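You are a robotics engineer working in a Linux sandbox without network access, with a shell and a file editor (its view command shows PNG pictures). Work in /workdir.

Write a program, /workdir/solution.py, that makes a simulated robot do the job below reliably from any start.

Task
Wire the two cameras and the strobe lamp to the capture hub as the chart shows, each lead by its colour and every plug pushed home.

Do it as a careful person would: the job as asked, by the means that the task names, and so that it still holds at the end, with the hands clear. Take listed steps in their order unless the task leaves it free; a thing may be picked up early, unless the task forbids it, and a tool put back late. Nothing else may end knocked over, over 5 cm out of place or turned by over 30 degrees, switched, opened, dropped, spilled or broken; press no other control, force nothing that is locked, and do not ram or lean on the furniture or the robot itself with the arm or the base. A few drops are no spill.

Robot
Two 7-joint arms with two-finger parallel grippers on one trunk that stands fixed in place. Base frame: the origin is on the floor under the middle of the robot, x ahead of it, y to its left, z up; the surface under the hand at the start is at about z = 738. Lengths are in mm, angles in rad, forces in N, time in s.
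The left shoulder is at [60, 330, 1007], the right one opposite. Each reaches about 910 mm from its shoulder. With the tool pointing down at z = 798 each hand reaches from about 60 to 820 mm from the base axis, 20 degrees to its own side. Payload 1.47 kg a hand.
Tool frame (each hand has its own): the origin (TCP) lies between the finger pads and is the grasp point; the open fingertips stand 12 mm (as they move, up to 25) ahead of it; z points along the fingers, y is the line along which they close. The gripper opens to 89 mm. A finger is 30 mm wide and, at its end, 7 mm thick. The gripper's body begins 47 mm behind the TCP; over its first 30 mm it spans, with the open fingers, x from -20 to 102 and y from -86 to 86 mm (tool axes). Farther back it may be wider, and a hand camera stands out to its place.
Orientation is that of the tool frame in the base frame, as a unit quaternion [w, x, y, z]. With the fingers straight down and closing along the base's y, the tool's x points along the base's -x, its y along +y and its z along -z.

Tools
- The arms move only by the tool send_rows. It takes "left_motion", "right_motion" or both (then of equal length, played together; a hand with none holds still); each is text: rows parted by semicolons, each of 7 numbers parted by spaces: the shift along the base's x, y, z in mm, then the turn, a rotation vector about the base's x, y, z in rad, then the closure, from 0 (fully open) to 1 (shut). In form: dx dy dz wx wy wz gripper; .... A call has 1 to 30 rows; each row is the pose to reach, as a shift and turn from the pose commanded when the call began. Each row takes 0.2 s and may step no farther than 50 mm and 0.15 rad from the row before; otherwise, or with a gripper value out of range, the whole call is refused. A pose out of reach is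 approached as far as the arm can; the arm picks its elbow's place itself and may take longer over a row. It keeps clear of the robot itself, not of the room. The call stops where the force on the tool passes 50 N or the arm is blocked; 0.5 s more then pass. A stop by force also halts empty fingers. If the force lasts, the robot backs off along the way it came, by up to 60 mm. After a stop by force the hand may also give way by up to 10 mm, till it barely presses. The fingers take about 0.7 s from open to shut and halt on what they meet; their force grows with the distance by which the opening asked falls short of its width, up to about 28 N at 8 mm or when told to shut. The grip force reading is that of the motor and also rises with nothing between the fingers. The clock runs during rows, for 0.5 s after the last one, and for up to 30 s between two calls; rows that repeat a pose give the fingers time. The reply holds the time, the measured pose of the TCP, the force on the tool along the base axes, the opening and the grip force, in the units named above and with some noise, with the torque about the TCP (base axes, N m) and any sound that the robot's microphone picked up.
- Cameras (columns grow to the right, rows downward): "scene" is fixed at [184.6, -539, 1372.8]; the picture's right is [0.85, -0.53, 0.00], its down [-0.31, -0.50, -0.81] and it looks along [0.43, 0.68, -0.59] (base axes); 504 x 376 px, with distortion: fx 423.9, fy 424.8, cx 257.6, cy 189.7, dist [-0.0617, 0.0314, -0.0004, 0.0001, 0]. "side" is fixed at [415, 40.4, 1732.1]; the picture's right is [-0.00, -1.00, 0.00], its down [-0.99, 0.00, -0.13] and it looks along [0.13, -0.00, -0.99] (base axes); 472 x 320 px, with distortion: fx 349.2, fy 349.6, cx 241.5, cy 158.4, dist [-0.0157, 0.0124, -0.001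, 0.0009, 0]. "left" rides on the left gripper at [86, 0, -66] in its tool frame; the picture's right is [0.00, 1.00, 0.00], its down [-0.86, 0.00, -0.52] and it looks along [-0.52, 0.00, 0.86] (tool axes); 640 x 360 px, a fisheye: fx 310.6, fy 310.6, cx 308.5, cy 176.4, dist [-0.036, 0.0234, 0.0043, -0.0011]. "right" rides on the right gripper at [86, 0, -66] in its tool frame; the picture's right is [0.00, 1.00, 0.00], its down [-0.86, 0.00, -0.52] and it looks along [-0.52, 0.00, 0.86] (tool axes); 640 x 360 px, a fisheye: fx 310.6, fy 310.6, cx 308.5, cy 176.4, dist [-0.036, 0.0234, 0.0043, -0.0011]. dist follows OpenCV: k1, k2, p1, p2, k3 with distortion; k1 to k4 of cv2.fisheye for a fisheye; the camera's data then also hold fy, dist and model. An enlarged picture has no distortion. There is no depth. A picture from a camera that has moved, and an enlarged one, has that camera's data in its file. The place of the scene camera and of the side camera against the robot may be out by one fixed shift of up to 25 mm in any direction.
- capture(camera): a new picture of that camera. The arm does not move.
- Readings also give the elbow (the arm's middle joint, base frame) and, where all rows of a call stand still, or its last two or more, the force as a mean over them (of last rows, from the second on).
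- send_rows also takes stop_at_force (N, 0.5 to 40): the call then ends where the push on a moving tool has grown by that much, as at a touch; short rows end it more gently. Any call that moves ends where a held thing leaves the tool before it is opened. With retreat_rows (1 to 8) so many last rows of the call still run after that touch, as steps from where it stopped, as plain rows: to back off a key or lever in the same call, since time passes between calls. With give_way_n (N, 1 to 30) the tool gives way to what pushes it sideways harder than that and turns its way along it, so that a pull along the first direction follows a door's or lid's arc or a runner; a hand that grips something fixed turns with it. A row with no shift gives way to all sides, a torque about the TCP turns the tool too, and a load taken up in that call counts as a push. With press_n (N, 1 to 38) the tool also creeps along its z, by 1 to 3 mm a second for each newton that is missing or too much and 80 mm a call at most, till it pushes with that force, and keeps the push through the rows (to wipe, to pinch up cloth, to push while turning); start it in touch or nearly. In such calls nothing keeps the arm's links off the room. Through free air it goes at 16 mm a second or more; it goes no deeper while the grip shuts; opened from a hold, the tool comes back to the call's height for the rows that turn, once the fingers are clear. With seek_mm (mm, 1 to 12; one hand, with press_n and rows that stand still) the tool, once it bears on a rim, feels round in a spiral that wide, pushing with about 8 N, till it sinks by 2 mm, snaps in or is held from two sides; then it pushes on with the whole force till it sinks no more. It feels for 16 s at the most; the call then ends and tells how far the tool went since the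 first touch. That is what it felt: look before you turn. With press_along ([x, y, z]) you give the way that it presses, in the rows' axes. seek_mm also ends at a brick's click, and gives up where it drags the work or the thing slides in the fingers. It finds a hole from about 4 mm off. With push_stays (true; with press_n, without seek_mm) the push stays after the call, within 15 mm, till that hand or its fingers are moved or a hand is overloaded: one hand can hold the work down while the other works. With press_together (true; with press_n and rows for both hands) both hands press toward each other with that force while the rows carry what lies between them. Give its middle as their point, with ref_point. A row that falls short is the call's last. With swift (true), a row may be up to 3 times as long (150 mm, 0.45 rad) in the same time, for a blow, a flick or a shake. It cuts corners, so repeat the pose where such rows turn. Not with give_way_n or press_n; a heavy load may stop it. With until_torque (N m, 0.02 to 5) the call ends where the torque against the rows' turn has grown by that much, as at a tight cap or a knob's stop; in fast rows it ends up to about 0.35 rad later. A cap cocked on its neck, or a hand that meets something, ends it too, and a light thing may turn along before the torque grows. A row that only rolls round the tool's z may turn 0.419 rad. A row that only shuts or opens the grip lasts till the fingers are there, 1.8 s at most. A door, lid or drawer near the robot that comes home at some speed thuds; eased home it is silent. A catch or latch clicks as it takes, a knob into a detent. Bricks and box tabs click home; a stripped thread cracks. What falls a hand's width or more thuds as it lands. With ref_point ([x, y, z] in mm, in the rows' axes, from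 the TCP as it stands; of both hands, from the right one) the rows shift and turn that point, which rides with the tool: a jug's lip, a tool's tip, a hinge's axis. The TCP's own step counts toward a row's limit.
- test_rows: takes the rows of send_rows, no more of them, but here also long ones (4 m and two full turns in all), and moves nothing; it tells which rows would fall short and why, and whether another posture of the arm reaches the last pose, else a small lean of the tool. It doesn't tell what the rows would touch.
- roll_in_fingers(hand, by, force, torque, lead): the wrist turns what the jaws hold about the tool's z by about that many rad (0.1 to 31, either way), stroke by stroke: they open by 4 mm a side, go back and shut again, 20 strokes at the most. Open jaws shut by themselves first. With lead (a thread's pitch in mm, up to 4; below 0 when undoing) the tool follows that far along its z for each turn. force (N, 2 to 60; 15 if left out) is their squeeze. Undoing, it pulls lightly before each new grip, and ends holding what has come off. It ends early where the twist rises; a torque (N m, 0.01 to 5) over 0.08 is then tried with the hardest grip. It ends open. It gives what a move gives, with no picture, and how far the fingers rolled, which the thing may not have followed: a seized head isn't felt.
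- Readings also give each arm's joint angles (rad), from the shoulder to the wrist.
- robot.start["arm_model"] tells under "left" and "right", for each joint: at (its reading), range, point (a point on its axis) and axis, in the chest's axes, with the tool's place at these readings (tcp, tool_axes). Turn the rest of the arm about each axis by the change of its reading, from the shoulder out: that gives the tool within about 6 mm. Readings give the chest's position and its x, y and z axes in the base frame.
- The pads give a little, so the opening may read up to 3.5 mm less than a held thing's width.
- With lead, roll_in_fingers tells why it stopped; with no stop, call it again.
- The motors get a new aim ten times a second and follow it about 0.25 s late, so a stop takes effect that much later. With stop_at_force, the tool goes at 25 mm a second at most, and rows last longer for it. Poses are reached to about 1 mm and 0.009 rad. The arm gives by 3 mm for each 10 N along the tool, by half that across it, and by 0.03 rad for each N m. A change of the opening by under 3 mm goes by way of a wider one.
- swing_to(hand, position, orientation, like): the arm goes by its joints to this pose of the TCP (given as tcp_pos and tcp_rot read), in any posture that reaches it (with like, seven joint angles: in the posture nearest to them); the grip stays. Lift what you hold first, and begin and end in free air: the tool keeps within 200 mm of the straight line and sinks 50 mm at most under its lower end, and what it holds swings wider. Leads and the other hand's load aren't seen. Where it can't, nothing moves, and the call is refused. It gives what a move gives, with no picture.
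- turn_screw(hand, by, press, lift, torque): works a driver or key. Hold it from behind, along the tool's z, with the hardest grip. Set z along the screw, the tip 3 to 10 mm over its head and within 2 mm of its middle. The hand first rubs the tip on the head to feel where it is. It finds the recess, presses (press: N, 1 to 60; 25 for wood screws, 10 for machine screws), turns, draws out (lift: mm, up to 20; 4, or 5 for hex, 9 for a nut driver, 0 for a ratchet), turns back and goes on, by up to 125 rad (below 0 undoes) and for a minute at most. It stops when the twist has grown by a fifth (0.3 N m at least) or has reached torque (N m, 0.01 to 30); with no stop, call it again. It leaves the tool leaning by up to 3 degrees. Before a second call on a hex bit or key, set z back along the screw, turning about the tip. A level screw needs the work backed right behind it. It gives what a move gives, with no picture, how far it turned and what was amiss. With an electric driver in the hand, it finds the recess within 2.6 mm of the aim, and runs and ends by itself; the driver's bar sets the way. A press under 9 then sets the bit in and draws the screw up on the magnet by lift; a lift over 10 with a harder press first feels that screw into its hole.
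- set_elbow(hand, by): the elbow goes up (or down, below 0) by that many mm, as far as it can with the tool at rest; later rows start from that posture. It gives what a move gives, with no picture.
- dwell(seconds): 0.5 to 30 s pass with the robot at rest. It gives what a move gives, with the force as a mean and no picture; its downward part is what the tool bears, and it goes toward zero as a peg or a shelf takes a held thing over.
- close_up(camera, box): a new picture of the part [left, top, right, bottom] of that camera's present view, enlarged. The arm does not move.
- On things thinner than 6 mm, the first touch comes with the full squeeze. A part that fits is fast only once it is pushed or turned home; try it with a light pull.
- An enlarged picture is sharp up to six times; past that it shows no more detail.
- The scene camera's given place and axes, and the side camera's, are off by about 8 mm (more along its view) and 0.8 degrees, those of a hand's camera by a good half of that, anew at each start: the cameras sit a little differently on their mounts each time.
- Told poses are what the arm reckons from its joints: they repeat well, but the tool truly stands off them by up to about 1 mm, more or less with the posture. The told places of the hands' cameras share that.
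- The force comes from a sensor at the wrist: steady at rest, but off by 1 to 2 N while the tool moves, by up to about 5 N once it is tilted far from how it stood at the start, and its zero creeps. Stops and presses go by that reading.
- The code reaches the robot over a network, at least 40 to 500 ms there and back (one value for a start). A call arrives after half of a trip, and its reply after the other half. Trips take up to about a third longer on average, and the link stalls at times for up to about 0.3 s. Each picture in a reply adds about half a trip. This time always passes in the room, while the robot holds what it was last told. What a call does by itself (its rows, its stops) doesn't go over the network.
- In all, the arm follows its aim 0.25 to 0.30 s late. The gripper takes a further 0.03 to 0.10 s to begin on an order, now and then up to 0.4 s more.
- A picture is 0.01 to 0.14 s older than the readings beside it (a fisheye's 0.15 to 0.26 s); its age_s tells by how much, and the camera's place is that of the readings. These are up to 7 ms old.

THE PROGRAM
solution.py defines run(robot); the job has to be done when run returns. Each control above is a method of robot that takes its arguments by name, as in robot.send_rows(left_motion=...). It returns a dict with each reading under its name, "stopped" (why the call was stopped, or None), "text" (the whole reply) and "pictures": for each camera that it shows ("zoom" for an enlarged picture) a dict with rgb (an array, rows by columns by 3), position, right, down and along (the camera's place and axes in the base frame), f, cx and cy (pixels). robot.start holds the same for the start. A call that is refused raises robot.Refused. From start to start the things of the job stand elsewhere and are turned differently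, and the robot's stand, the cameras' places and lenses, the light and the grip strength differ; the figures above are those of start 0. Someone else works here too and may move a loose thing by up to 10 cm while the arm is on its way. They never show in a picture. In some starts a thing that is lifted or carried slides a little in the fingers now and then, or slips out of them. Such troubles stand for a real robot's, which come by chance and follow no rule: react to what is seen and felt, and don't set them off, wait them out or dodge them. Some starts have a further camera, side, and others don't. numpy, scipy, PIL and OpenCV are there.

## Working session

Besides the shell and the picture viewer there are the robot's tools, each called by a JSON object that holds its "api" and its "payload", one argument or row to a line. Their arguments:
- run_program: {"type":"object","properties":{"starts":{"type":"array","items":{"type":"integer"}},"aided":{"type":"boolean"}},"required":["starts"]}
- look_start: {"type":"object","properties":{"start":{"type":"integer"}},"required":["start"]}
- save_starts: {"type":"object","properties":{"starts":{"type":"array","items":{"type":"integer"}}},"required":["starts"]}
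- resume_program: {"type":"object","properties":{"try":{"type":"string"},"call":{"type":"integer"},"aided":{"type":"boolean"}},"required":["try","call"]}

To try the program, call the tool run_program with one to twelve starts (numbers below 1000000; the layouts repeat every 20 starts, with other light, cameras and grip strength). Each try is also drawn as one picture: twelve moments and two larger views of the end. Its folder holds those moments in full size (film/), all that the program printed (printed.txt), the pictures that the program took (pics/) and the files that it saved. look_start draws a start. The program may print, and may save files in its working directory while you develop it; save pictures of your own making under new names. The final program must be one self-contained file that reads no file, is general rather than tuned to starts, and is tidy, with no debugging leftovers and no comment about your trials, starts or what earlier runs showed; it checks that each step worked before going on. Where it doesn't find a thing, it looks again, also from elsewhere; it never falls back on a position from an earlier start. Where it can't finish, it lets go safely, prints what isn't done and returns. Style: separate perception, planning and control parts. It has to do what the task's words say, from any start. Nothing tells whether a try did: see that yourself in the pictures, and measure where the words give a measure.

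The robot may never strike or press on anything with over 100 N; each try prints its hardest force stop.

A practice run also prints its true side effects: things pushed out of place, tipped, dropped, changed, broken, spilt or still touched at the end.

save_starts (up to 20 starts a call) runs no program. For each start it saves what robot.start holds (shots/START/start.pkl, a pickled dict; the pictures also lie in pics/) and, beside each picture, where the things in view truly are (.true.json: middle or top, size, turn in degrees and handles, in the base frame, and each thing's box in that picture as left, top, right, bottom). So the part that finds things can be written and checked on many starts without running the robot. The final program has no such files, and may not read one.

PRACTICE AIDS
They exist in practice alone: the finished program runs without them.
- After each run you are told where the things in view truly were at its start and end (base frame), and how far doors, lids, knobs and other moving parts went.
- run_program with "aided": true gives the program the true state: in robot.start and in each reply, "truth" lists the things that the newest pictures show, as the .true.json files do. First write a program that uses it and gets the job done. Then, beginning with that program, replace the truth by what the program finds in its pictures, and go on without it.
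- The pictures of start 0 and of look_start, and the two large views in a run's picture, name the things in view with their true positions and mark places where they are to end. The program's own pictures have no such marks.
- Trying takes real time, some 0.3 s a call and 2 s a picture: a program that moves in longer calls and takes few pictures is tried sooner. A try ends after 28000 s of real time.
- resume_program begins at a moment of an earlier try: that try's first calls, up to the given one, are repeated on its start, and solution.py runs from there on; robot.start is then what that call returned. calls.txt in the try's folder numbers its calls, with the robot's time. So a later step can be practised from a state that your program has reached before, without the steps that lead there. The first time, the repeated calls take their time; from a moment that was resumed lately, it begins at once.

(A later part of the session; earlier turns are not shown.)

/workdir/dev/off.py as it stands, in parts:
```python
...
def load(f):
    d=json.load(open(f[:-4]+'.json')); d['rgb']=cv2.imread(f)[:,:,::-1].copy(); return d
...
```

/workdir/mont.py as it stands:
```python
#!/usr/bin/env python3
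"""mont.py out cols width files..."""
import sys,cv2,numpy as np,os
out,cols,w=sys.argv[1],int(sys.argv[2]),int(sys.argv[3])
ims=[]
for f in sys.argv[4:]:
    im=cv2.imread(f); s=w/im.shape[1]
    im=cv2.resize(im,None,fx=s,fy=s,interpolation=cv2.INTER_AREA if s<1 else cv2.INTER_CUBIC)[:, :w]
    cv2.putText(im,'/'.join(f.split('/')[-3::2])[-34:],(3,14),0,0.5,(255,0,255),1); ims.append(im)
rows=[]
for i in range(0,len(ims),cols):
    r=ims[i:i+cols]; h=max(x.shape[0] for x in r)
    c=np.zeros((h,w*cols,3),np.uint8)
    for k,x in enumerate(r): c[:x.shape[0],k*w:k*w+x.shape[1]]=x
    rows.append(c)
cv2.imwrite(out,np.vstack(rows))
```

```bash
cd /workdir; ls; ls dev runs; cat dev/p1_base.py
```

```text
dev
mont.py
pics
runs
shots
solution.py
start0
tmp
dev:
e2.py
e3.py
e4.py
explib.py
g1.py
g2.py
g3.py
g4.py
g5.py
g6.py
off.py
p1_base.py
p2_see.py
t1.py
vis0.py

runs:
002_start1
003_start0
004_start0
005_start0
006_start0
"""Wire two cameras and a strobe lamp to the capture hub, as the chart shows.

Parts: the things of the job, perception, planning, control, and run().
Lengths are in mm, angles in rad, forces in N; places are in the base frame.
"""
import itertools
from dataclasses import dataclass

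import cv2
import numpy as np
from scipy import ndimage
from scipy.optimize import least_squares
from scipy.spatial.transform import Rotation

# =============================================================================
# The things of the job
# =============================================================================

ROUND, SQUARE = "round", "square"
LEADS = {"red": ROUND, "orange": SQUARE, "yellow": ROUND, "green": SQUARE, "blue": ROUND}

# The devices are screwed down in a row. Places along it count from the hub's middle, to the left.
DEVICES = {  # middle, width
    "red camera": (195.0, 86.0), "hub": (0.0, 236.0), "blue camera": (-195.0, 86.0), "strobe": (-298.0, 52.0)}
DEVICE_DEPTH, DEVICE_HEIGHT, FLANGE = 60.0, 66.0, 11.0
SOCKETS = {  # place, kind; from left to right, as on the chart
    "red camera SYNC": (217.0, ROUND), "red camera DATA": (173.0, SQUARE),
    "hub DATA A": (88.0, SQUARE), "hub SYNC A": (44.0, ROUND), "hub DATA B": (0.0, SQUARE),
    "hub SYNC B": (-44.0, ROUND), "hub FLASH": (-88.0, ROUND),
    "blue camera SYNC": (-173.0, ROUND), "blue camera DATA": (-217.0, SQUARE),
    "strobe FLASH": (-298.0, ROUND)}
SOCKET_HEIGHT = 38.0
RIM = {ROUND: (7.2, 7.2), SQUARE: (13.75, 9.85)}

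# A plug's origin is the middle of its body's front; x runs toward its metal tip.
BODY_LENGTH, BODY_HEIGHT, PLUG_LENGTH = 30.0, 15.0, 42.0
BODY_WIDTH = {ROUND: 15.0, SQUARE: 17.0}
TIP_LENGTH = {ROUND: 10.0, SQUARE: 14.0}
CABLE_LENGTH, CABLE_RADIUS = 320.0, 2.0

TABLE_GUESS = 738.0
UP = np.array([0.0, 0.0, 1.0])


def attitude(yaw=0.0, pitch=0.0, roll=0.0):
    """Axes of a thing that heads along yaw, with its nose raised by pitch."""
    return Rotation.from_euler("ZYX", [yaw, -pitch, roll]).as_matrix()


def wrap(angle):
    return (angle + np.pi) % (2 * np.pi) - np.pi


@dataclass
class Pose:
    at: np.ndarray
    axes: np.ndarray

    def place(self, local):
        return self.at + np.asarray(local, float) @ self.axes.T

    def local(self, points):
        return (np.asarray(points, float) - self.at) @ self.axes

    def __mul__(self, other):
        return Pose(self.place(other.at), self.axes @ other.axes)

    def inverse(self):
        return Pose(-self.at @ self.axes, self.axes.T)

    def shifted(self, by):
        return Pose(self.at + by, self.axes)

    def nudged(self, step):
        """This pose after a shift and a turn (six numbers) in its own axes."""
        return self * Pose(step[:3], Rotation.from_rotvec(step[3:]).as_matrix())

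    def angles(self):
        yaw, pitch, roll = Rotation.from_matrix(self.axes).as_euler("ZYX")
        return np.array([yaw, -pitch, roll])
```

```bash
cd /workdir; cat dev/p2_see.py
```

```text
# =============================================================================
# Perception
# =============================================================================

HUES = {"red": -3.0, "orange": 21.5, "yellow": 51.0, "green": 145.0, "blue": -142.0}
TABLE_TINT = np.array([0.05, 0.04])


def tint(rgb):
    """Colour without its brightness, as a point in a plane."""
    rgb = np.asarray(rgb, np.float32)
    red, green, blue = rgb[..., 0], rgb[..., 1], rgb[..., 2]
    return np.stack([red - (green + blue) / 2, 0.866 * (green - blue)], -1) / (rgb.sum(-1, keepdims=True) + 30)


class View:
    """A picture of a hand camera. mount corrects the camera's told place; ground is the table's tint."""

    def __init__(self, picture, mount=np.zeros(6), ground=TABLE_TINT):
        self.rgb = np.asarray(picture["rgb"], np.float32)
        axes = np.array([picture["right"], picture["down"], picture["along"]], float).T
        self.told = Pose(np.array(picture["position"], float), Rotation.from_matrix(axes).as_matrix())
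        self.camera = self.told.nudged(mount)
        self.focal = np.array([picture["f"], picture.get("fy", picture["f"])])
        self.centre = np.array([picture["cx"], picture["cy"]])
        self.fisheye = picture["dist"] if picture.get("model") == "fisheye" else None
        self.ground = ground
        self._colours = None

    def project(self, points, camera=None):
        seen = (camera or self.camera).local(points)
        if self.fisheye is None:
            flat = seen[..., :2] / np.maximum(seen[..., 2:], 1e-3)
        else:
            radius = np.maximum(np.linalg.norm(seen[..., :2], axis=-1, keepdims=True), 1e-9)
            angle = np.arctan2(radius, seen[..., 2:])
            flat = seen[..., :2] / radius * angle * np.polyval([*self.fisheye[::-1], 1], angle ** 2)
        return flat * self.focal + self.centre

    def shows(self, points, margin=2):
        pixels = self.project(points)
        return ((pixels >= margin) & (pixels < np.array(self.rgb.shape[1::-1]) - margin)).all(-1)

    def pixels_per_mm(self, point):
        ends = self.project([point, point + self.camera.axes[:, 0]])
        return np.linalg.norm(ends[1] - ends[0])

    def sample(self, image, points):
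        return sample(image, self.project(points))

    def colour(self, name):
        """How much each pixel looks like that lead's colour, from 0 to 1."""
        if self._colours is None:
            away = tint(cv2.GaussianBlur(self.rgb, (0, 0), 0.6)) - self.ground
            strength = np.clip((np.linalg.norm(away, axis=-1) - 0.05) / 0.11, 0, 1)
            hue = np.arctan2(away[..., 1], away[..., 0])
            off = np.abs(wrap(hue[..., None] - np.radians(list(HUES.values()))))
            nearest = np.where(off.min(-1) < 0.45, off.argmin(-1), -1)
            self._colours = {key: np.float32(strength * (nearest == index)) for index, key in enumerate(HUES)}
        return self._colours[name]


def sample(image, pixels):
    """The image at a grid (rows, columns, 2) of pixel places."""
    pixels = np.float32(np.clip(pixels, -1e4, 1e4))
    return cv2.remap(image, pixels[..., 0], pixels[..., 1], cv2.INTER_LINEAR)


def grid(first, second):
    return np.stack(np.meshgrid(first, second, indexing="ij"), -1)


def level_grid(xs, ys, height):
    return np.dstack([grid(xs, ys), np.full((len(xs), len(ys)), height)])


# ---- the row of devices and its sockets ----

def find_row(views, table):
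    """Rough pose of the row (the middle socket of the hub, x inward), from the two coloured cameras."""
    step = 2.0
    xs, ys = np.arange(350.0, 950.0, step), np.arange(-600.0, 600.0, step)
    score = 0.0
    for colour in ("red", "blue"):
        middle, width = DEVICES[colour + " camera"]
        size = (int(width / step) | 1, int(DEVICE_DEPTH / step) | 1)
        covers = [np.mean([cv2.blur(view.sample(view.colour(colour), level_grid(
            xs + DEVICE_DEPTH / 2, ys + middle, table + height)), size) for height in (3, DEVICE_HEIGHT)], 0)
            for view in views]
        score = score + np.max(covers, 0) / 2
    if score.max() < 0.65:
        return None
    x, y = ndimage.center_of_mass(np.maximum(score - score.max() + 0.02, 0))
    return Pose(np.array([xs[0] + x * step, ys[0] + y * step, table + SOCKET_HEIGHT]), np.eye(3))


def table_tint(view, row):
    points = row.place(level_grid(np.arange(-200.0, -40, 4), np.arange(-280.0, 220, 4), -SOCKET_HEIGHT))
    return np.median(tint(view.sample(view.rgb, points))[view.shows(points)], 0)


def rim_points(kind):
    """Points on a socket's light rim, across and up from its middle, and the outward normals there."""
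    half = np.array(RIM[kind]) / 2
    if kind == ROUND:
        turn = np.linspace(0, 2 * np.pi, 48, endpoint=False)
        normals = np.stack([np.cos(turn), np.sin(turn)], -1)
        return normals * half, normals
    normals = np.repeat([[1.0, 0], [0, 1], [-1, 0], [0, -1]], 12, 0)
    along = np.tile(np.linspace(-0.8, 0.8, 12), 4)[:, None] * normals[:, ::-1]
    return (normals + along) * half, normals


class SocketPatch:
    """The device's face around a socket's expected pose, seen square on, with thin light lines brought out."""
    PIXEL, HALF_RIM = 0.125, 64

    def __init__(self, view, socket, kind, reach):
        self.socket, self.kind, self.reach = socket, kind, int(reach / self.PIXEL)
        span = np.arange(-self.reach - self.HALF_RIM, self.reach + self.HALF_RIM + 1) * self.PIXEL
        points = socket.place(np.roll(level_grid(span, span, 0.0), 1, -1))
        light = np.log(view.sample(view.rgb, points).min(-1) + 12)
        self.ridge = (cv2.GaussianBlur(light, (0, 0), 1.6) - cv2.GaussianBlur(light, (0, 0), 4.5)) * view.shows(points)
        stencil = np.zeros((2 * self.HALF_RIM + 1,) * 2, np.float32)
        stencil[tuple((np.round(rim_points(kind)[0] / self.PIXEL).astype(int) + self.HALF_RIM).T)] = 1
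        self.scores = cv2.matchTemplate(np.float32(np.clip(self.ridge / 0.04, -1, 1)), stencil / stencil.sum(), cv2.TM_CCORR)

    def locate(self, near=(0.0, 0.0), within=np.inf):
        """The middle of the rim on the expected face, or None."""
        span = np.arange(-self.reach, self.reach + 1) * self.PIXEL
        offsets = grid(span, span)
        scores = np.where(np.linalg.norm(offsets - near, axis=-1) <= within, self.scores, -1)
        if scores.max() < 0.7:
            return None
        offset = offsets.reshape(-1, 2)[scores.argmax()]
        points, normals = rim_points(self.kind)
        steps = np.linspace(-0.7, 0.7, 29)
        places = (points + offset)[:, None] + normals[:, None] * steps[:, None]
        crest = steps[sample(self.ridge, places[..., ::-1] / self.PIXEL + self.reach + self.HALF_RIM).argmax(1)]
        terms = np.hstack([normals, normals ** 2])
        fit = least_squares(lambda x: terms @ x - crest, np.zeros(4), loss="cauchy", f_scale=0.08)
        if np.median(np.abs(fit.fun)) > 0.12:
            return None
        return self.socket.place([0, *(offset + fit.x[:2])])


def find_sockets(view, sockets, reach):
    """Pixel places of those of the sockets (name: expected pose) that the view shows."""
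    patches = {name: SocketPatch(view, pose, SOCKETS[name][1], reach)
               for name, pose in sockets.items() if view.shows(pose.at, 25)}
    if not patches:
        return {}
    together = sum(ndimage.maximum_filter(patch.scores, 17) for patch in patches.values())
    peak = np.unravel_index(ndimage.uniform_filter(together, 9).argmax(), together.shape)
    shared = (np.array(peak) - len(together) // 2) * SocketPatch.PIXEL
    found = {name: patch.locate(shared, 4.0) for name, patch in patches.items()}
    return {name: view.project(point) for name, point in found.items() if point is not None}


def fit_rig(sightings, row, table=None):
    """Camera mount, row pose and socket poses that best explain the sightings [(view, {socket: pixel})]."""
    names = list(SOCKETS)
    places = np.array([[0, SOCKETS[name][0], 0] for name in names])

    def unpack(x):
        fitted = Pose(row.at + x[6:9], attitude(row.angles()[0] + x[9]))
        return x[:6], fitted, dict(zip(names, fitted.place(places + x[10:].reshape(-1, 3))))

    def misfit(x):
        mount, fitted, points = unpack(x)
        errors = [mount / [4, 4, 4, 0.01, 0.01, 0.01], x[6:10] / [20, 20, 20, 0.05],
                  (x[10:].reshape(-1, 3) / [0.5, 1.0, 0.3]).ravel()]
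        for view, pixels in sightings:
            seen = view.project([points[name] for name in pixels], view.told.nudged(mount))
            errors.append((seen - list(pixels.values())).ravel() / (0.001 * view.focal[0]))
        if table is not None:
            errors.append([(fitted.at[2] - SOCKET_HEIGHT - table) / 0.15])
        return np.concatenate(errors)

    fit = least_squares(misfit, np.zeros(10 + 3 * len(names)), loss="soft_l1", f_scale=2.0, x_scale="jac")
    mount, fitted, points = unpack(fit.x)
    return mount, fitted, {name: Pose(point, fitted.axes) for name, point in points.items()}


# ---- plugs ----

def rings(*sections):
    """Corners of a twelve-sided solid of revolution with these (x, radius) sections."""
    turn = np.arange(12) * np.pi / 6
    return np.vstack([np.stack([np.full(12, x), r * np.cos(turn), r * np.sin(turn)], -1) for x, r in sections])


def rounded_box(size, radius):
    ball = np.array([v for v in itertools.product((0, 0.5, 1), repeat=3) if max(v) == 1])
    corner = np.array(size) / 2 - radius + radius * ball / np.linalg.norm(ball, axis=1, keepdims=True)
    return np.vstack([corner * signs for signs in itertools.product((1, -1), repeat=3)]) - [size[0] / 2, 0, 0]


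BODY = {ROUND: rings((0, 6.7), (-0.8, 7.5), (-29.2, 7.5), (-30, 6.7)),
        SQUARE: rounded_box((BODY_LENGTH, BODY_WIDTH[SQUARE], BODY_HEIGHT), 2.0)}
SLEEVE = {ROUND: rings((-BODY_LENGTH, 4.5), (-PLUG_LENGTH, 2.9)),
          SQUARE: rings((-BODY_LENGTH, 5.0), (-PLUG_LENGTH, 3.1))}
CABLE_END = rings((-PLUG_LENGTH, 2.5), (-PLUG_LENGTH - 8, 3.0))


def outline(view, pose, kind):
    """Points (in the plug's axes) that make its coloured outline in the view, and their pixel normals."""
    solids = [BODY[kind], SLEEVE[kind], CABLE_END]
    pixels = [np.float32(view.project(pose.place(solid))) for solid in solids]
    hulls = [cv2.convexHull(p, returnPoints=False).ravel() for p in pixels]
    spacing = 0.9 * view.pixels_per_mm(pose.at)
    points, normals = [], []
    for index in range(2):
        solid, flat, hull = solids[index], pixels[index], hulls[index]
        edges = np.roll(flat[hull], -1, 0) - flat[hull]
        lengths = np.maximum(np.linalg.norm(edges, axis=1), 1e-6)
        marks = np.arange(0, lengths.sum(), spacing)
        edge = np.searchsorted(np.cumsum(lengths), marks).clip(max=len(hull) - 1)
        part = (1 - (np.cumsum(lengths)[edge] - marks) / lengths[edge])[:, None]
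        places = flat[hull[edge]] + part * edges[edge]
        bare = np.array([all(cv2.pointPolygonTest(pixels[other][hulls[other]], tuple(map(float, place)), True) < -0.5 * spacing
                             for other in range(3) if other != index) for place in places])
        points.append(((1 - part) * solid[hull[edge]] + part * solid[np.roll(hull, -1)[edge]])[bare])
        normals.append((edges[edge, ::-1] * [1, -1] / lengths[edge, None])[bare])
    return np.vstack(points), np.vstack(normals)


def find_edges(view, colour, pixels, normals, reach, scale):
    """Along each normal, the pixel at which the colour ends, and whether there is one within reach (mm)."""
    step = 0.5
    side = max(int(0.8 * scale / step), 3)
    count = int(reach * scale / step) + side
    steps = np.arange(-count, count + 1) * step
    places = pixels[:, None] + normals[:, None] * steps[:, None]
    kernel = np.r_[np.ones(side), 0, -np.ones(side)] / side
    fall = ndimage.correlate1d(sample(view.colour(colour), places), kernel, axis=1, mode="nearest")
    rough = (fall * (1 - 0.4 * np.abs(steps) / steps[-1])).argmax(1)
    change = ndimage.gaussian_filter1d(sample(view.rgb, places), 1.8, axis=1, order=1)
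    near = np.abs(np.arange(len(steps)) - rough[:, None]) <= max(0.35 * scale, 1.5) / step
    sharp = np.where(near, (change ** 2).sum(-1), 0) ** 2
    offset = (sharp * steps).sum(1) / np.maximum(sharp.sum(1), 1e-9)
    within = ((places >= 0) & (places <= np.array(view.rgb.shape[1::-1]) - 1)).all((1, 2))
    return pixels + normals * offset[:, None], within & (fall[np.arange(len(rough)), rough] > 0.3)


def fit_plug(views, colour, guess, spread, reaches=(4.0, 2.5, 1.2, 0.7)):
    """The plug's pose that fits its outline in the views, and the share of the outline that agrees.

    spread says how far the pose may well be from the guess, along and about the plug's own axes.
    """
    kind = LEADS[colour]
    middle = Pose(np.array([-BODY_LENGTH / 2, 0, 0]), np.eye(3))
    back = middle.inverse()
    step, share = np.zeros(6), 0.0
    for reach in reaches:
        pose = (guess * middle).nudged(step) * back
        matches, total = [], 0
        for view in views:
            points, normals = outline(view, pose, kind)
            scale = view.pixels_per_mm(pose.at)
            edges, found = find_edges(view, colour, view.project(pose.place(points)), normals, reach, scale)
            matches.append((view, points[found], normals[found], edges[found], scale))
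            total += len(points)

        def gaps(x):
            moved = (guess * middle).nudged(x) * back
            return np.concatenate([((view.project(moved.place(points)) - edges) * normals).sum(1) / scale
                                   for view, points, normals, edges, scale in matches])

        def misfit(x):
            errors = gaps(x) / (0.2 * reach)
            return np.r_[np.sign(errors) * np.sqrt(np.log1p(errors ** 2)), x / spread]

        step = least_squares(misfit, step, x_scale=spread, max_nfev=15).x
        share = np.sum(np.abs(gaps(step)) < 0.35) / total
    return (guess * middle).nudged(step) * back, share
```

```bash
cd /workdir; cat dev/off.py dev/t1.py dev/explib.py; cat dev/e4.py
```

```text
"""offline helpers"""
import json,glob,pickle,sys,time,os,re
exec(open('/workdir/dev/p1_base.py').read()+open('/workdir/dev/p2_see.py').read())
for _f in ('p3_plan.py',):
    if os.path.exists('/workdir/dev/'+_f): exec(open('/workdir/dev/'+_f).read())
np.set_printoptions(suppress=True,precision=2,linewidth=200)
def load(f):
    d=json.load(open(f[:-4]+'.json')); d['rgb']=cv2.imread(f)[:,:,::-1].copy(); return d
def draw(view,pose,kind,im=None,col=(255,0,255)):
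    im=np.uint8(view.rgb).copy() if im is None else im
    for u in view.project(pose.place(outline(view,pose,kind)[0])): cv2.circle(im,tuple(int(round(x*4)) for x in u),4,col,-1,cv2.LINE_AA,2)
    return im
def save(tiles,cols,name='m',w=None):
    tiles=[np.uint8(t) for t in tiles]
    if w: tiles=[cv2.resize(t,(w,int(w*t.shape[0]/t.shape[1])),interpolation=cv2.INTER_AREA) for t in tiles]
    H=max(t.shape[0] for t in tiles); W=max(t.shape[1] for t in tiles)
    out=np.zeros((H*((len(tiles)+cols-1)//cols),W*cols,3),np.uint8)
    for i,t in enumerate(tiles): out[i//cols*H:i//cols*H+t.shape[0],i%cols*W:i%cols*W+t.shape[1]]=t
    cv2.imwrite(f'/workdir/tmp/{name}.png',out[:,:,::-1])
from off import *
for s in range(20):
    d=pickle.load(open(f'/workdir/shots/{s}/start.pkl','rb')); t=time.time()
    vs=[View(d['pictures'][h]) for h in('left','right')]
    row=find_row(vs,738.)
    print(s,row and row.at,[find_row([v],738.) and find_row([v],738.).at for v in vs],row and [table_tint(v,row) for v in vs],round(time.time()-t,2))
fs=sorted(glob.glob('/workdir/runs/004_start0/pics/*_zoom.png'))
row=Pose(np.array([673,85,776.]),np.eye(3))
sock={n:Pose(row.place([0,p,0]),row.axes) for n,(p,k) in SOCKETS.items()}
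for ff in (fs[:9],fs[9:]):
    t=time.time();S=[]
    for f in ff:
        v=View(load(f)); o=find_sockets(v,sock,12); print(list(o)); S.append((v,o))
    t1=time.time();m,r,so=fit_rig(S,row); print(m[:3],np.degrees(m[3:]),r.at,r.angles(),t1-t,time.time()-t1)
import numpy as np, time, pickle, os
from scipy.spatial.transform import Rotation as Rot
DOWN = np.diag([-1.,1,-1])
def tool(yaw=0,pitch=0,roll=0):
    return Rot.from_euler('z',yaw).as_matrix()@Rot.from_euler('y',-pitch).as_matrix()@Rot.from_euler('x',roll).as_matrix()@DOWN
class Arm:
    def __init__(s,robot,hand):
        s.r=robot; s.h=hand; s.last=robot.start; s.g=0
    def pose(s):
        q=s.last[s.h+'_tcp_rot']
        return np.array(s.last[s.h+'_tcp_pos']),Rot.from_quat([*q[1:],q[0]]).as_matrix()
    def rows(s,p,R,step=40,hold=0):
        p0,R0=s.pose(); d=np.array(p)-p0; w=Rot.from_matrix(R@R0.T).as_rotvec()
        n=int(max(np.linalg.norm(d)/step,np.linalg.norm(w)/0.13))+1
        return ';'.join(' '.join('%.4f'%v for v in [*(d*min(k,n)/n),*(w*min(k,n)/n),s.g]) for k in range(1,n+1+hold))
    def send(s,rows,**kw):
        s.last=r=s.r.send_rows(**{s.h+'_motion':rows},**kw); h=s.h
        extra=[l for l in r['text'].split('\n') if not l.startswith(('left','right','chest','time'))]
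        print('  ->',r[h+'_tcp_pos'],r[h+'_tcp_rot'],'F',r[h+'_ft_force'],'T',r[h+'_torque'],'w',r[h+'_gripper_width'],r[h+'_grip_force'],'stop',r['stopped'],'t',r['time'],extra)
        return r
    def move(s,p,R,g=None,step=40,hold=0,**kw):
        if g is not None: s.g=g
        print('move',np.round(p,1),kw,end='')
        return s.send(s.rows(p,R,step,hold),**kw)
    def shift(s,d,n=1,hold=0,g=None,**kw):
        if g is not None: s.g=g
        print('shift',d,kw,end='')
        return s.send(';'.join(' '.join('%.4f'%v for v in [*(np.array(d)*min(k,n)/n),0,0,0,s.g]) for k in range(1,n+1+hold)),**kw)
    def cu(s,box): return s.r.close_up(camera=s.h,box=box)['pictures']['zoom']
    def cap(s): return s.r.capture(camera=s.h)['pictures'][s.h]
def run(robot):
    R=Arm(robot,'right'); L=Arm(robot,'left')
    L.move([350,400,1000],tool(0.3))
    g=1-28/88.8
    R.move([500,-300,800],tool(),g=g,hold=2)
    R.move([500,-300,770],tool(),g=0.83,hold=2)
    R.shift([0,0,0],n=3,press_n=4)
    R.shift([0,0,10],n=1)
    R.shift([0,0,-13],n=5,hold=2)
    R.shift([0,0,50],n=2,g=g)
    yaw=np.radians(20); u=np.array([np.cos(yaw),np.sin(yaw),0])
    c=np.array([559,-137,0.])+u*-7
    R.move(c+[0,0,800],tool(yaw),hold=1)
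    R.move(c+[0,0,766],tool(yaw),hold=1,step=15)
    R.cu([240,170,380,310])
    R.shift([0,0,0],g=1,n=1)
    R.cu([240,170,380,310])
    R.shift([0,0,30],n=2)
    R.move([600,-137.6,796],tool(),hold=1)
    P=np.array([625,-137.6,796.])
    for k in range(4): R.move(P,tool())
    R.cu([240,200,380,340])
    for off in ([0,0,0],[0,1.3,0],[0,2.2,0],[0,0,1.3],[0,0,-1.3],[0,0,2.2],[0,0,-2.2]):
        print('=== offset',off)
        R.move(P+[5,0,0]+off,tool()); R.move(P+[5,0,0]+off,tool())
        r=R.shift([9,0,0],n=9,stop_at_force=10)
        if not r['stopped']:
            R.shift([4,0,0],n=4,hold=1); R.shift([2,0,0],n=2,hold=1); R.shift([2,0,0],n=2,hold=1); R.shift([2,0,0],n=2,hold=1)
            if off==[0,0,0]:
                R.shift([2,0,0],n=2,hold=1)
                for k in range(6): R.shift([-1.5,0,0],n=1,hold=1)
        R.shift([-18,0,0],n=6)
    R.cu([240,200,380,340])
```

```bash
cd /workdir; ls runs/003_start0/pics runs/004_start0/pics runs/005_start0/pics runs/006_start0/pics; python3 -c "
import json
d=json.load(open('shots/0/pics/000_right.true.json')) if __import__('os').path.exists('shots/0/pics/000_right.true.json') else None
print(json.dumps(d)[:3000])
"; ls shots/0 shots/0/pics
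```

```text
runs/003_start0/pics:
000_left.json
000_left.png
000_right.json
000_right.png
000_scene.json
000_scene.png
000_side.json
000_side.png
002_right.json
002_right.png
003_zoom.json
003_zoom.png
006_right.json
006_right.png
007_zoom.json
007_zoom.png
008_zoom.json
008_zoom.png
010_right.json
010_right.png
011_zoom.json
011_zoom.png
012_zoom.json
012_zoom.png
015_right.json
015_right.png
016_zoom.json
016_zoom.png
017_zoom.json
017_zoom.png
021_right.json
021_right.png
022_zoom.json
022_zoom.png
023_zoom.json
023_zoom.png

runs/004_start0/pics:
000_left.json
000_left.png
000_right.json
000_right.png
000_scene.json
000_scene.png
000_side.json
000_side.png
014_right.json
014_right.png
015_zoom.json
015_zoom.png
018_right.json
018_right.png
019_zoom.json
019_zoom.png
021_right.json
021_right.png
022_zoom.json
022_zoom.png
024_right.json
024_right.png
026_zoom.json
026_zoom.png
028_right.json
028_right.png
029_zoom.json
029_zoom.png
031_right.json
031_right.png
032_zoom.json
032_zoom.png
035_right.json
035_right.png
036_zoom.json
036_zoom.png
039_right.json
039_right.png
040_zoom.json
040_zoom.png
042_right.json
042_right.png
043_zoom.json
043_zoom.png
058_left.json
058_left.png
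059_zoom.json
059_zoom.png
061_left.json
061_left.png
062_zoom.json
062_zoom.png
064_left.json
064_left.png
065_zoom.json
065_zoom.png
068_left.json
068_left.png
069_zoom.json
069_zoom.png
071_left.json
071_left.png
072_zoom.json
072_zoom.png
075_left.json
075_left.png
076_zoom.json
076_zoom.png
078_left.json
078_left.png
079_zoom.json
079_zoom.png
082_left.json
082_left.png
083_zoom.json
083_zoom.png
085_left.json
085_left.png
086_zoom.json
086_zoom.png

runs/005_start0/pics:
000_left.json
000_left.png
000_right.json
000_right.png
000_scene.json
000_scene.png
000_side.json
000_side.png
016_right.json
016_right.png
017_zoom.json
017_zoom.png
019_right.json
019_right.png
020_zoom.json
020_zoom.png
022_right.json
022_right.png
024_zoom.json
024_zoom.png
027_right.json
027_right.png
028_zoom.json
028_zoom.png
031_right.json
031_right.png
032_zoom.json
032_zoom.png
033_zoom.json
033_zoom.png
035_right.json
035_right.png
036_zoom.json
036_zoom.png
039_right.json
039_right.png
040_zoom.json
040_zoom.png
043_right.json
043_right.png
044_zoom.json
044_zoom.png
045_zoom.json
045_zoom.png

runs/006_start0/pics:
000_left.json
000_left.png
000_right.json
000_right.png
000_scene.json
000_scene.png
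000_side.json
000_side.png
013_zoom.json
013_zoom.png
015_zoom.json
015_zoom.png
023_zoom.json
023_zoom.png
099_zoom.json
099_zoom.png
{"time_s": 0.0, "things": [{"name": "red lead", "centre": [475.0, 135.0, 743.0], "corners": [[420.0, 153.0, 742.0], [429.0, 103.0, 742.0], [552.0, 120.0, 747.0], [544.0, 171.0, 747.0]], "top_z": 747.0, "box": [434, 100, 480, 178]}, {"name": "red plug", "centre": [568.0, 175.0, 747.0], "size": [15.0, 15.0, 52.0], "yaw": -82.0, "tilt": 90, "foot_top_z": [740.0, 755.0], "box": [460, 174, 470, 198]}, {"name": "red plug", "centre": [576.0, 124.0, 747.0], "size": [15.0, 15.0, 52.0], "yaw": -82.0, "tilt": 90, "foot_top_z": [740.0, 755.0], "box": [435, 176, 444, 202]}, {"name": "green lead", "centre": [432.0, 259.0, 743.0], "corners": [[380.0, 238.0, 742.0], [504.0, 229.0, 747.0], [508.0, 280.0, 747.0], [384.0, 288.0, 742.0]], "top_z": 747.0, "box": [491, 80, 540, 159]}, {"name": "green plug", "centre": [534.0, 279.0, 747.0], "size": [17.0, 15.0, 56.0], "yaw": -94.0, "tilt": 90, "foot_top_z": [740.0, 755.0], "box": [504, 156, 520, 183]}, {"name": "green plug", "centre": [530.0, 227.0, 747.0], "size": [17.0, 15.0, 56.0], "yaw": -94.0, "tilt": 90, "foot_top_z": [740.0, 755.0], "box": [484, 154, 500, 183]}, {"name": "blue lead", "centre": [457.0, 49.0, 747.0], "corners": [[404.0, 37.0, 742.0], [510.0, 9.0, 748.0], [527.0, 68.0, 747.0], [413.0, 79.0, 746.0]], "top_z": 752.0, "box": [383, 87, 438, 166]}, {"name": "blue plug", "centre": [549.0, 77.0, 748.0], "size": [15.0, 15.0, 52.0], "yaw": 113.0, "tilt": 91, "foot_top_z": [738.0, 757.0], "box": [413, 164, 425, 190]}, {"name": "blue plug", "centre": [528.0, -8.0, 747.0], "size": [15.0, 15.0, 52.0], "yaw": 47.0, "tilt": 90, "foot_top_z": [739.0, 755.0], "box": [362, 154, 387, 176]}, {"name": "orange lead",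 "centre": [474.0, -195.0, 743.0], "corners": [[418.0, -189.0, 742.0], [435.0, -237.0, 742.0], [552.0, -195.0, 747.0], [534.0, -146.0, 747.0]], "top_z": 747.0, "box": [225, 93, 290, 178]}, {"name": "orange plug", "centre": [559.0, -137.0, 747.0], "size": [17.0, 15.0, 56.0], "yaw": -70.0, "tilt": 90, "foot_top_z": [740.0, 755.0], "box": [286, 167, 303, 196]}, {"name": "orange plug", "centre": [576.0, -186.0, 747.0], "size": [17.0, 15.0, 56.0], "yaw": -70.0, "tilt": 90, "foot_top_z": [740.0, 755.0], "box": [256, 175, 274, 204]}, {"name": "yellow lead", "centre": [501.0, -51.0, 743.0], "corners": [[448.0, -72.0, 742.0], [573.0, -82.0, 747.0], [576.0, -31.0, 747.0], [452.0, -22.0, 742.0]], "top_z": 747.0, "box": [326, 110, 375, 190]}, {"name": "yellow plug", "centre": [600.0, -32.0, 747.0], "size": [15.0, 15.0, 52.0], "yaw": -94.0, "tilt": 90, "foot_top_z": [740.0, 755.0], "box": [350, 189, 361, 215]}, {"name": "yellow plug", "centre": [597.0, -84.0, 747.0], "size": [15.0, 15.0, 52.0], "yaw": -95.0, "tilt": 90, "foot_top_z": [740.0, 755.0], "box": [320, 187, 331, 212]}, {"name": "marker block", "centre": [564.0, 455.0, 752.0], "size": [40.0, 40.0, 24.0], "yaw": -96.0, "tilt": 0, "foot_top_z": [740.0, 764.0], "box": [553, 173, 575, 196]}]}
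shots/0:
pics
start.pkl

shots/0/pics:
000_left.json
000_left.png
000_left.true.json
000_right.json
000_right.png
000_right.true.json
000_scene.json
000_scene.png
000_scene.true.json
000_side.json
000_side.png
000_side.true.json
```

View /workdir/start0/pics/000_scene.png

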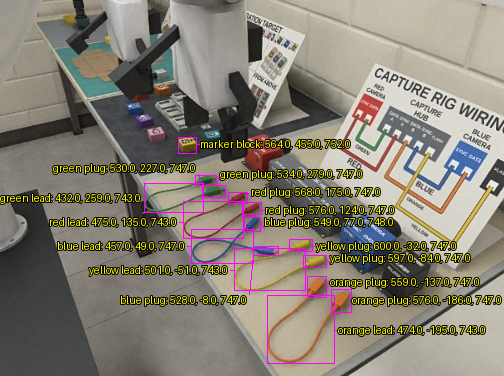

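```bash
cd /workdir; python3 mont.py tmp/m.png 4 400 runs/003_start0/pics/{003,007,008,011,012,016,017,022}_zoom.png runs/005_start0/pics/{017,020,024,028,032,033,036,040}_zoom.png runs/006_start0/pics/{013,015,023,099}_zoom.png
```

```text
(no output)
```

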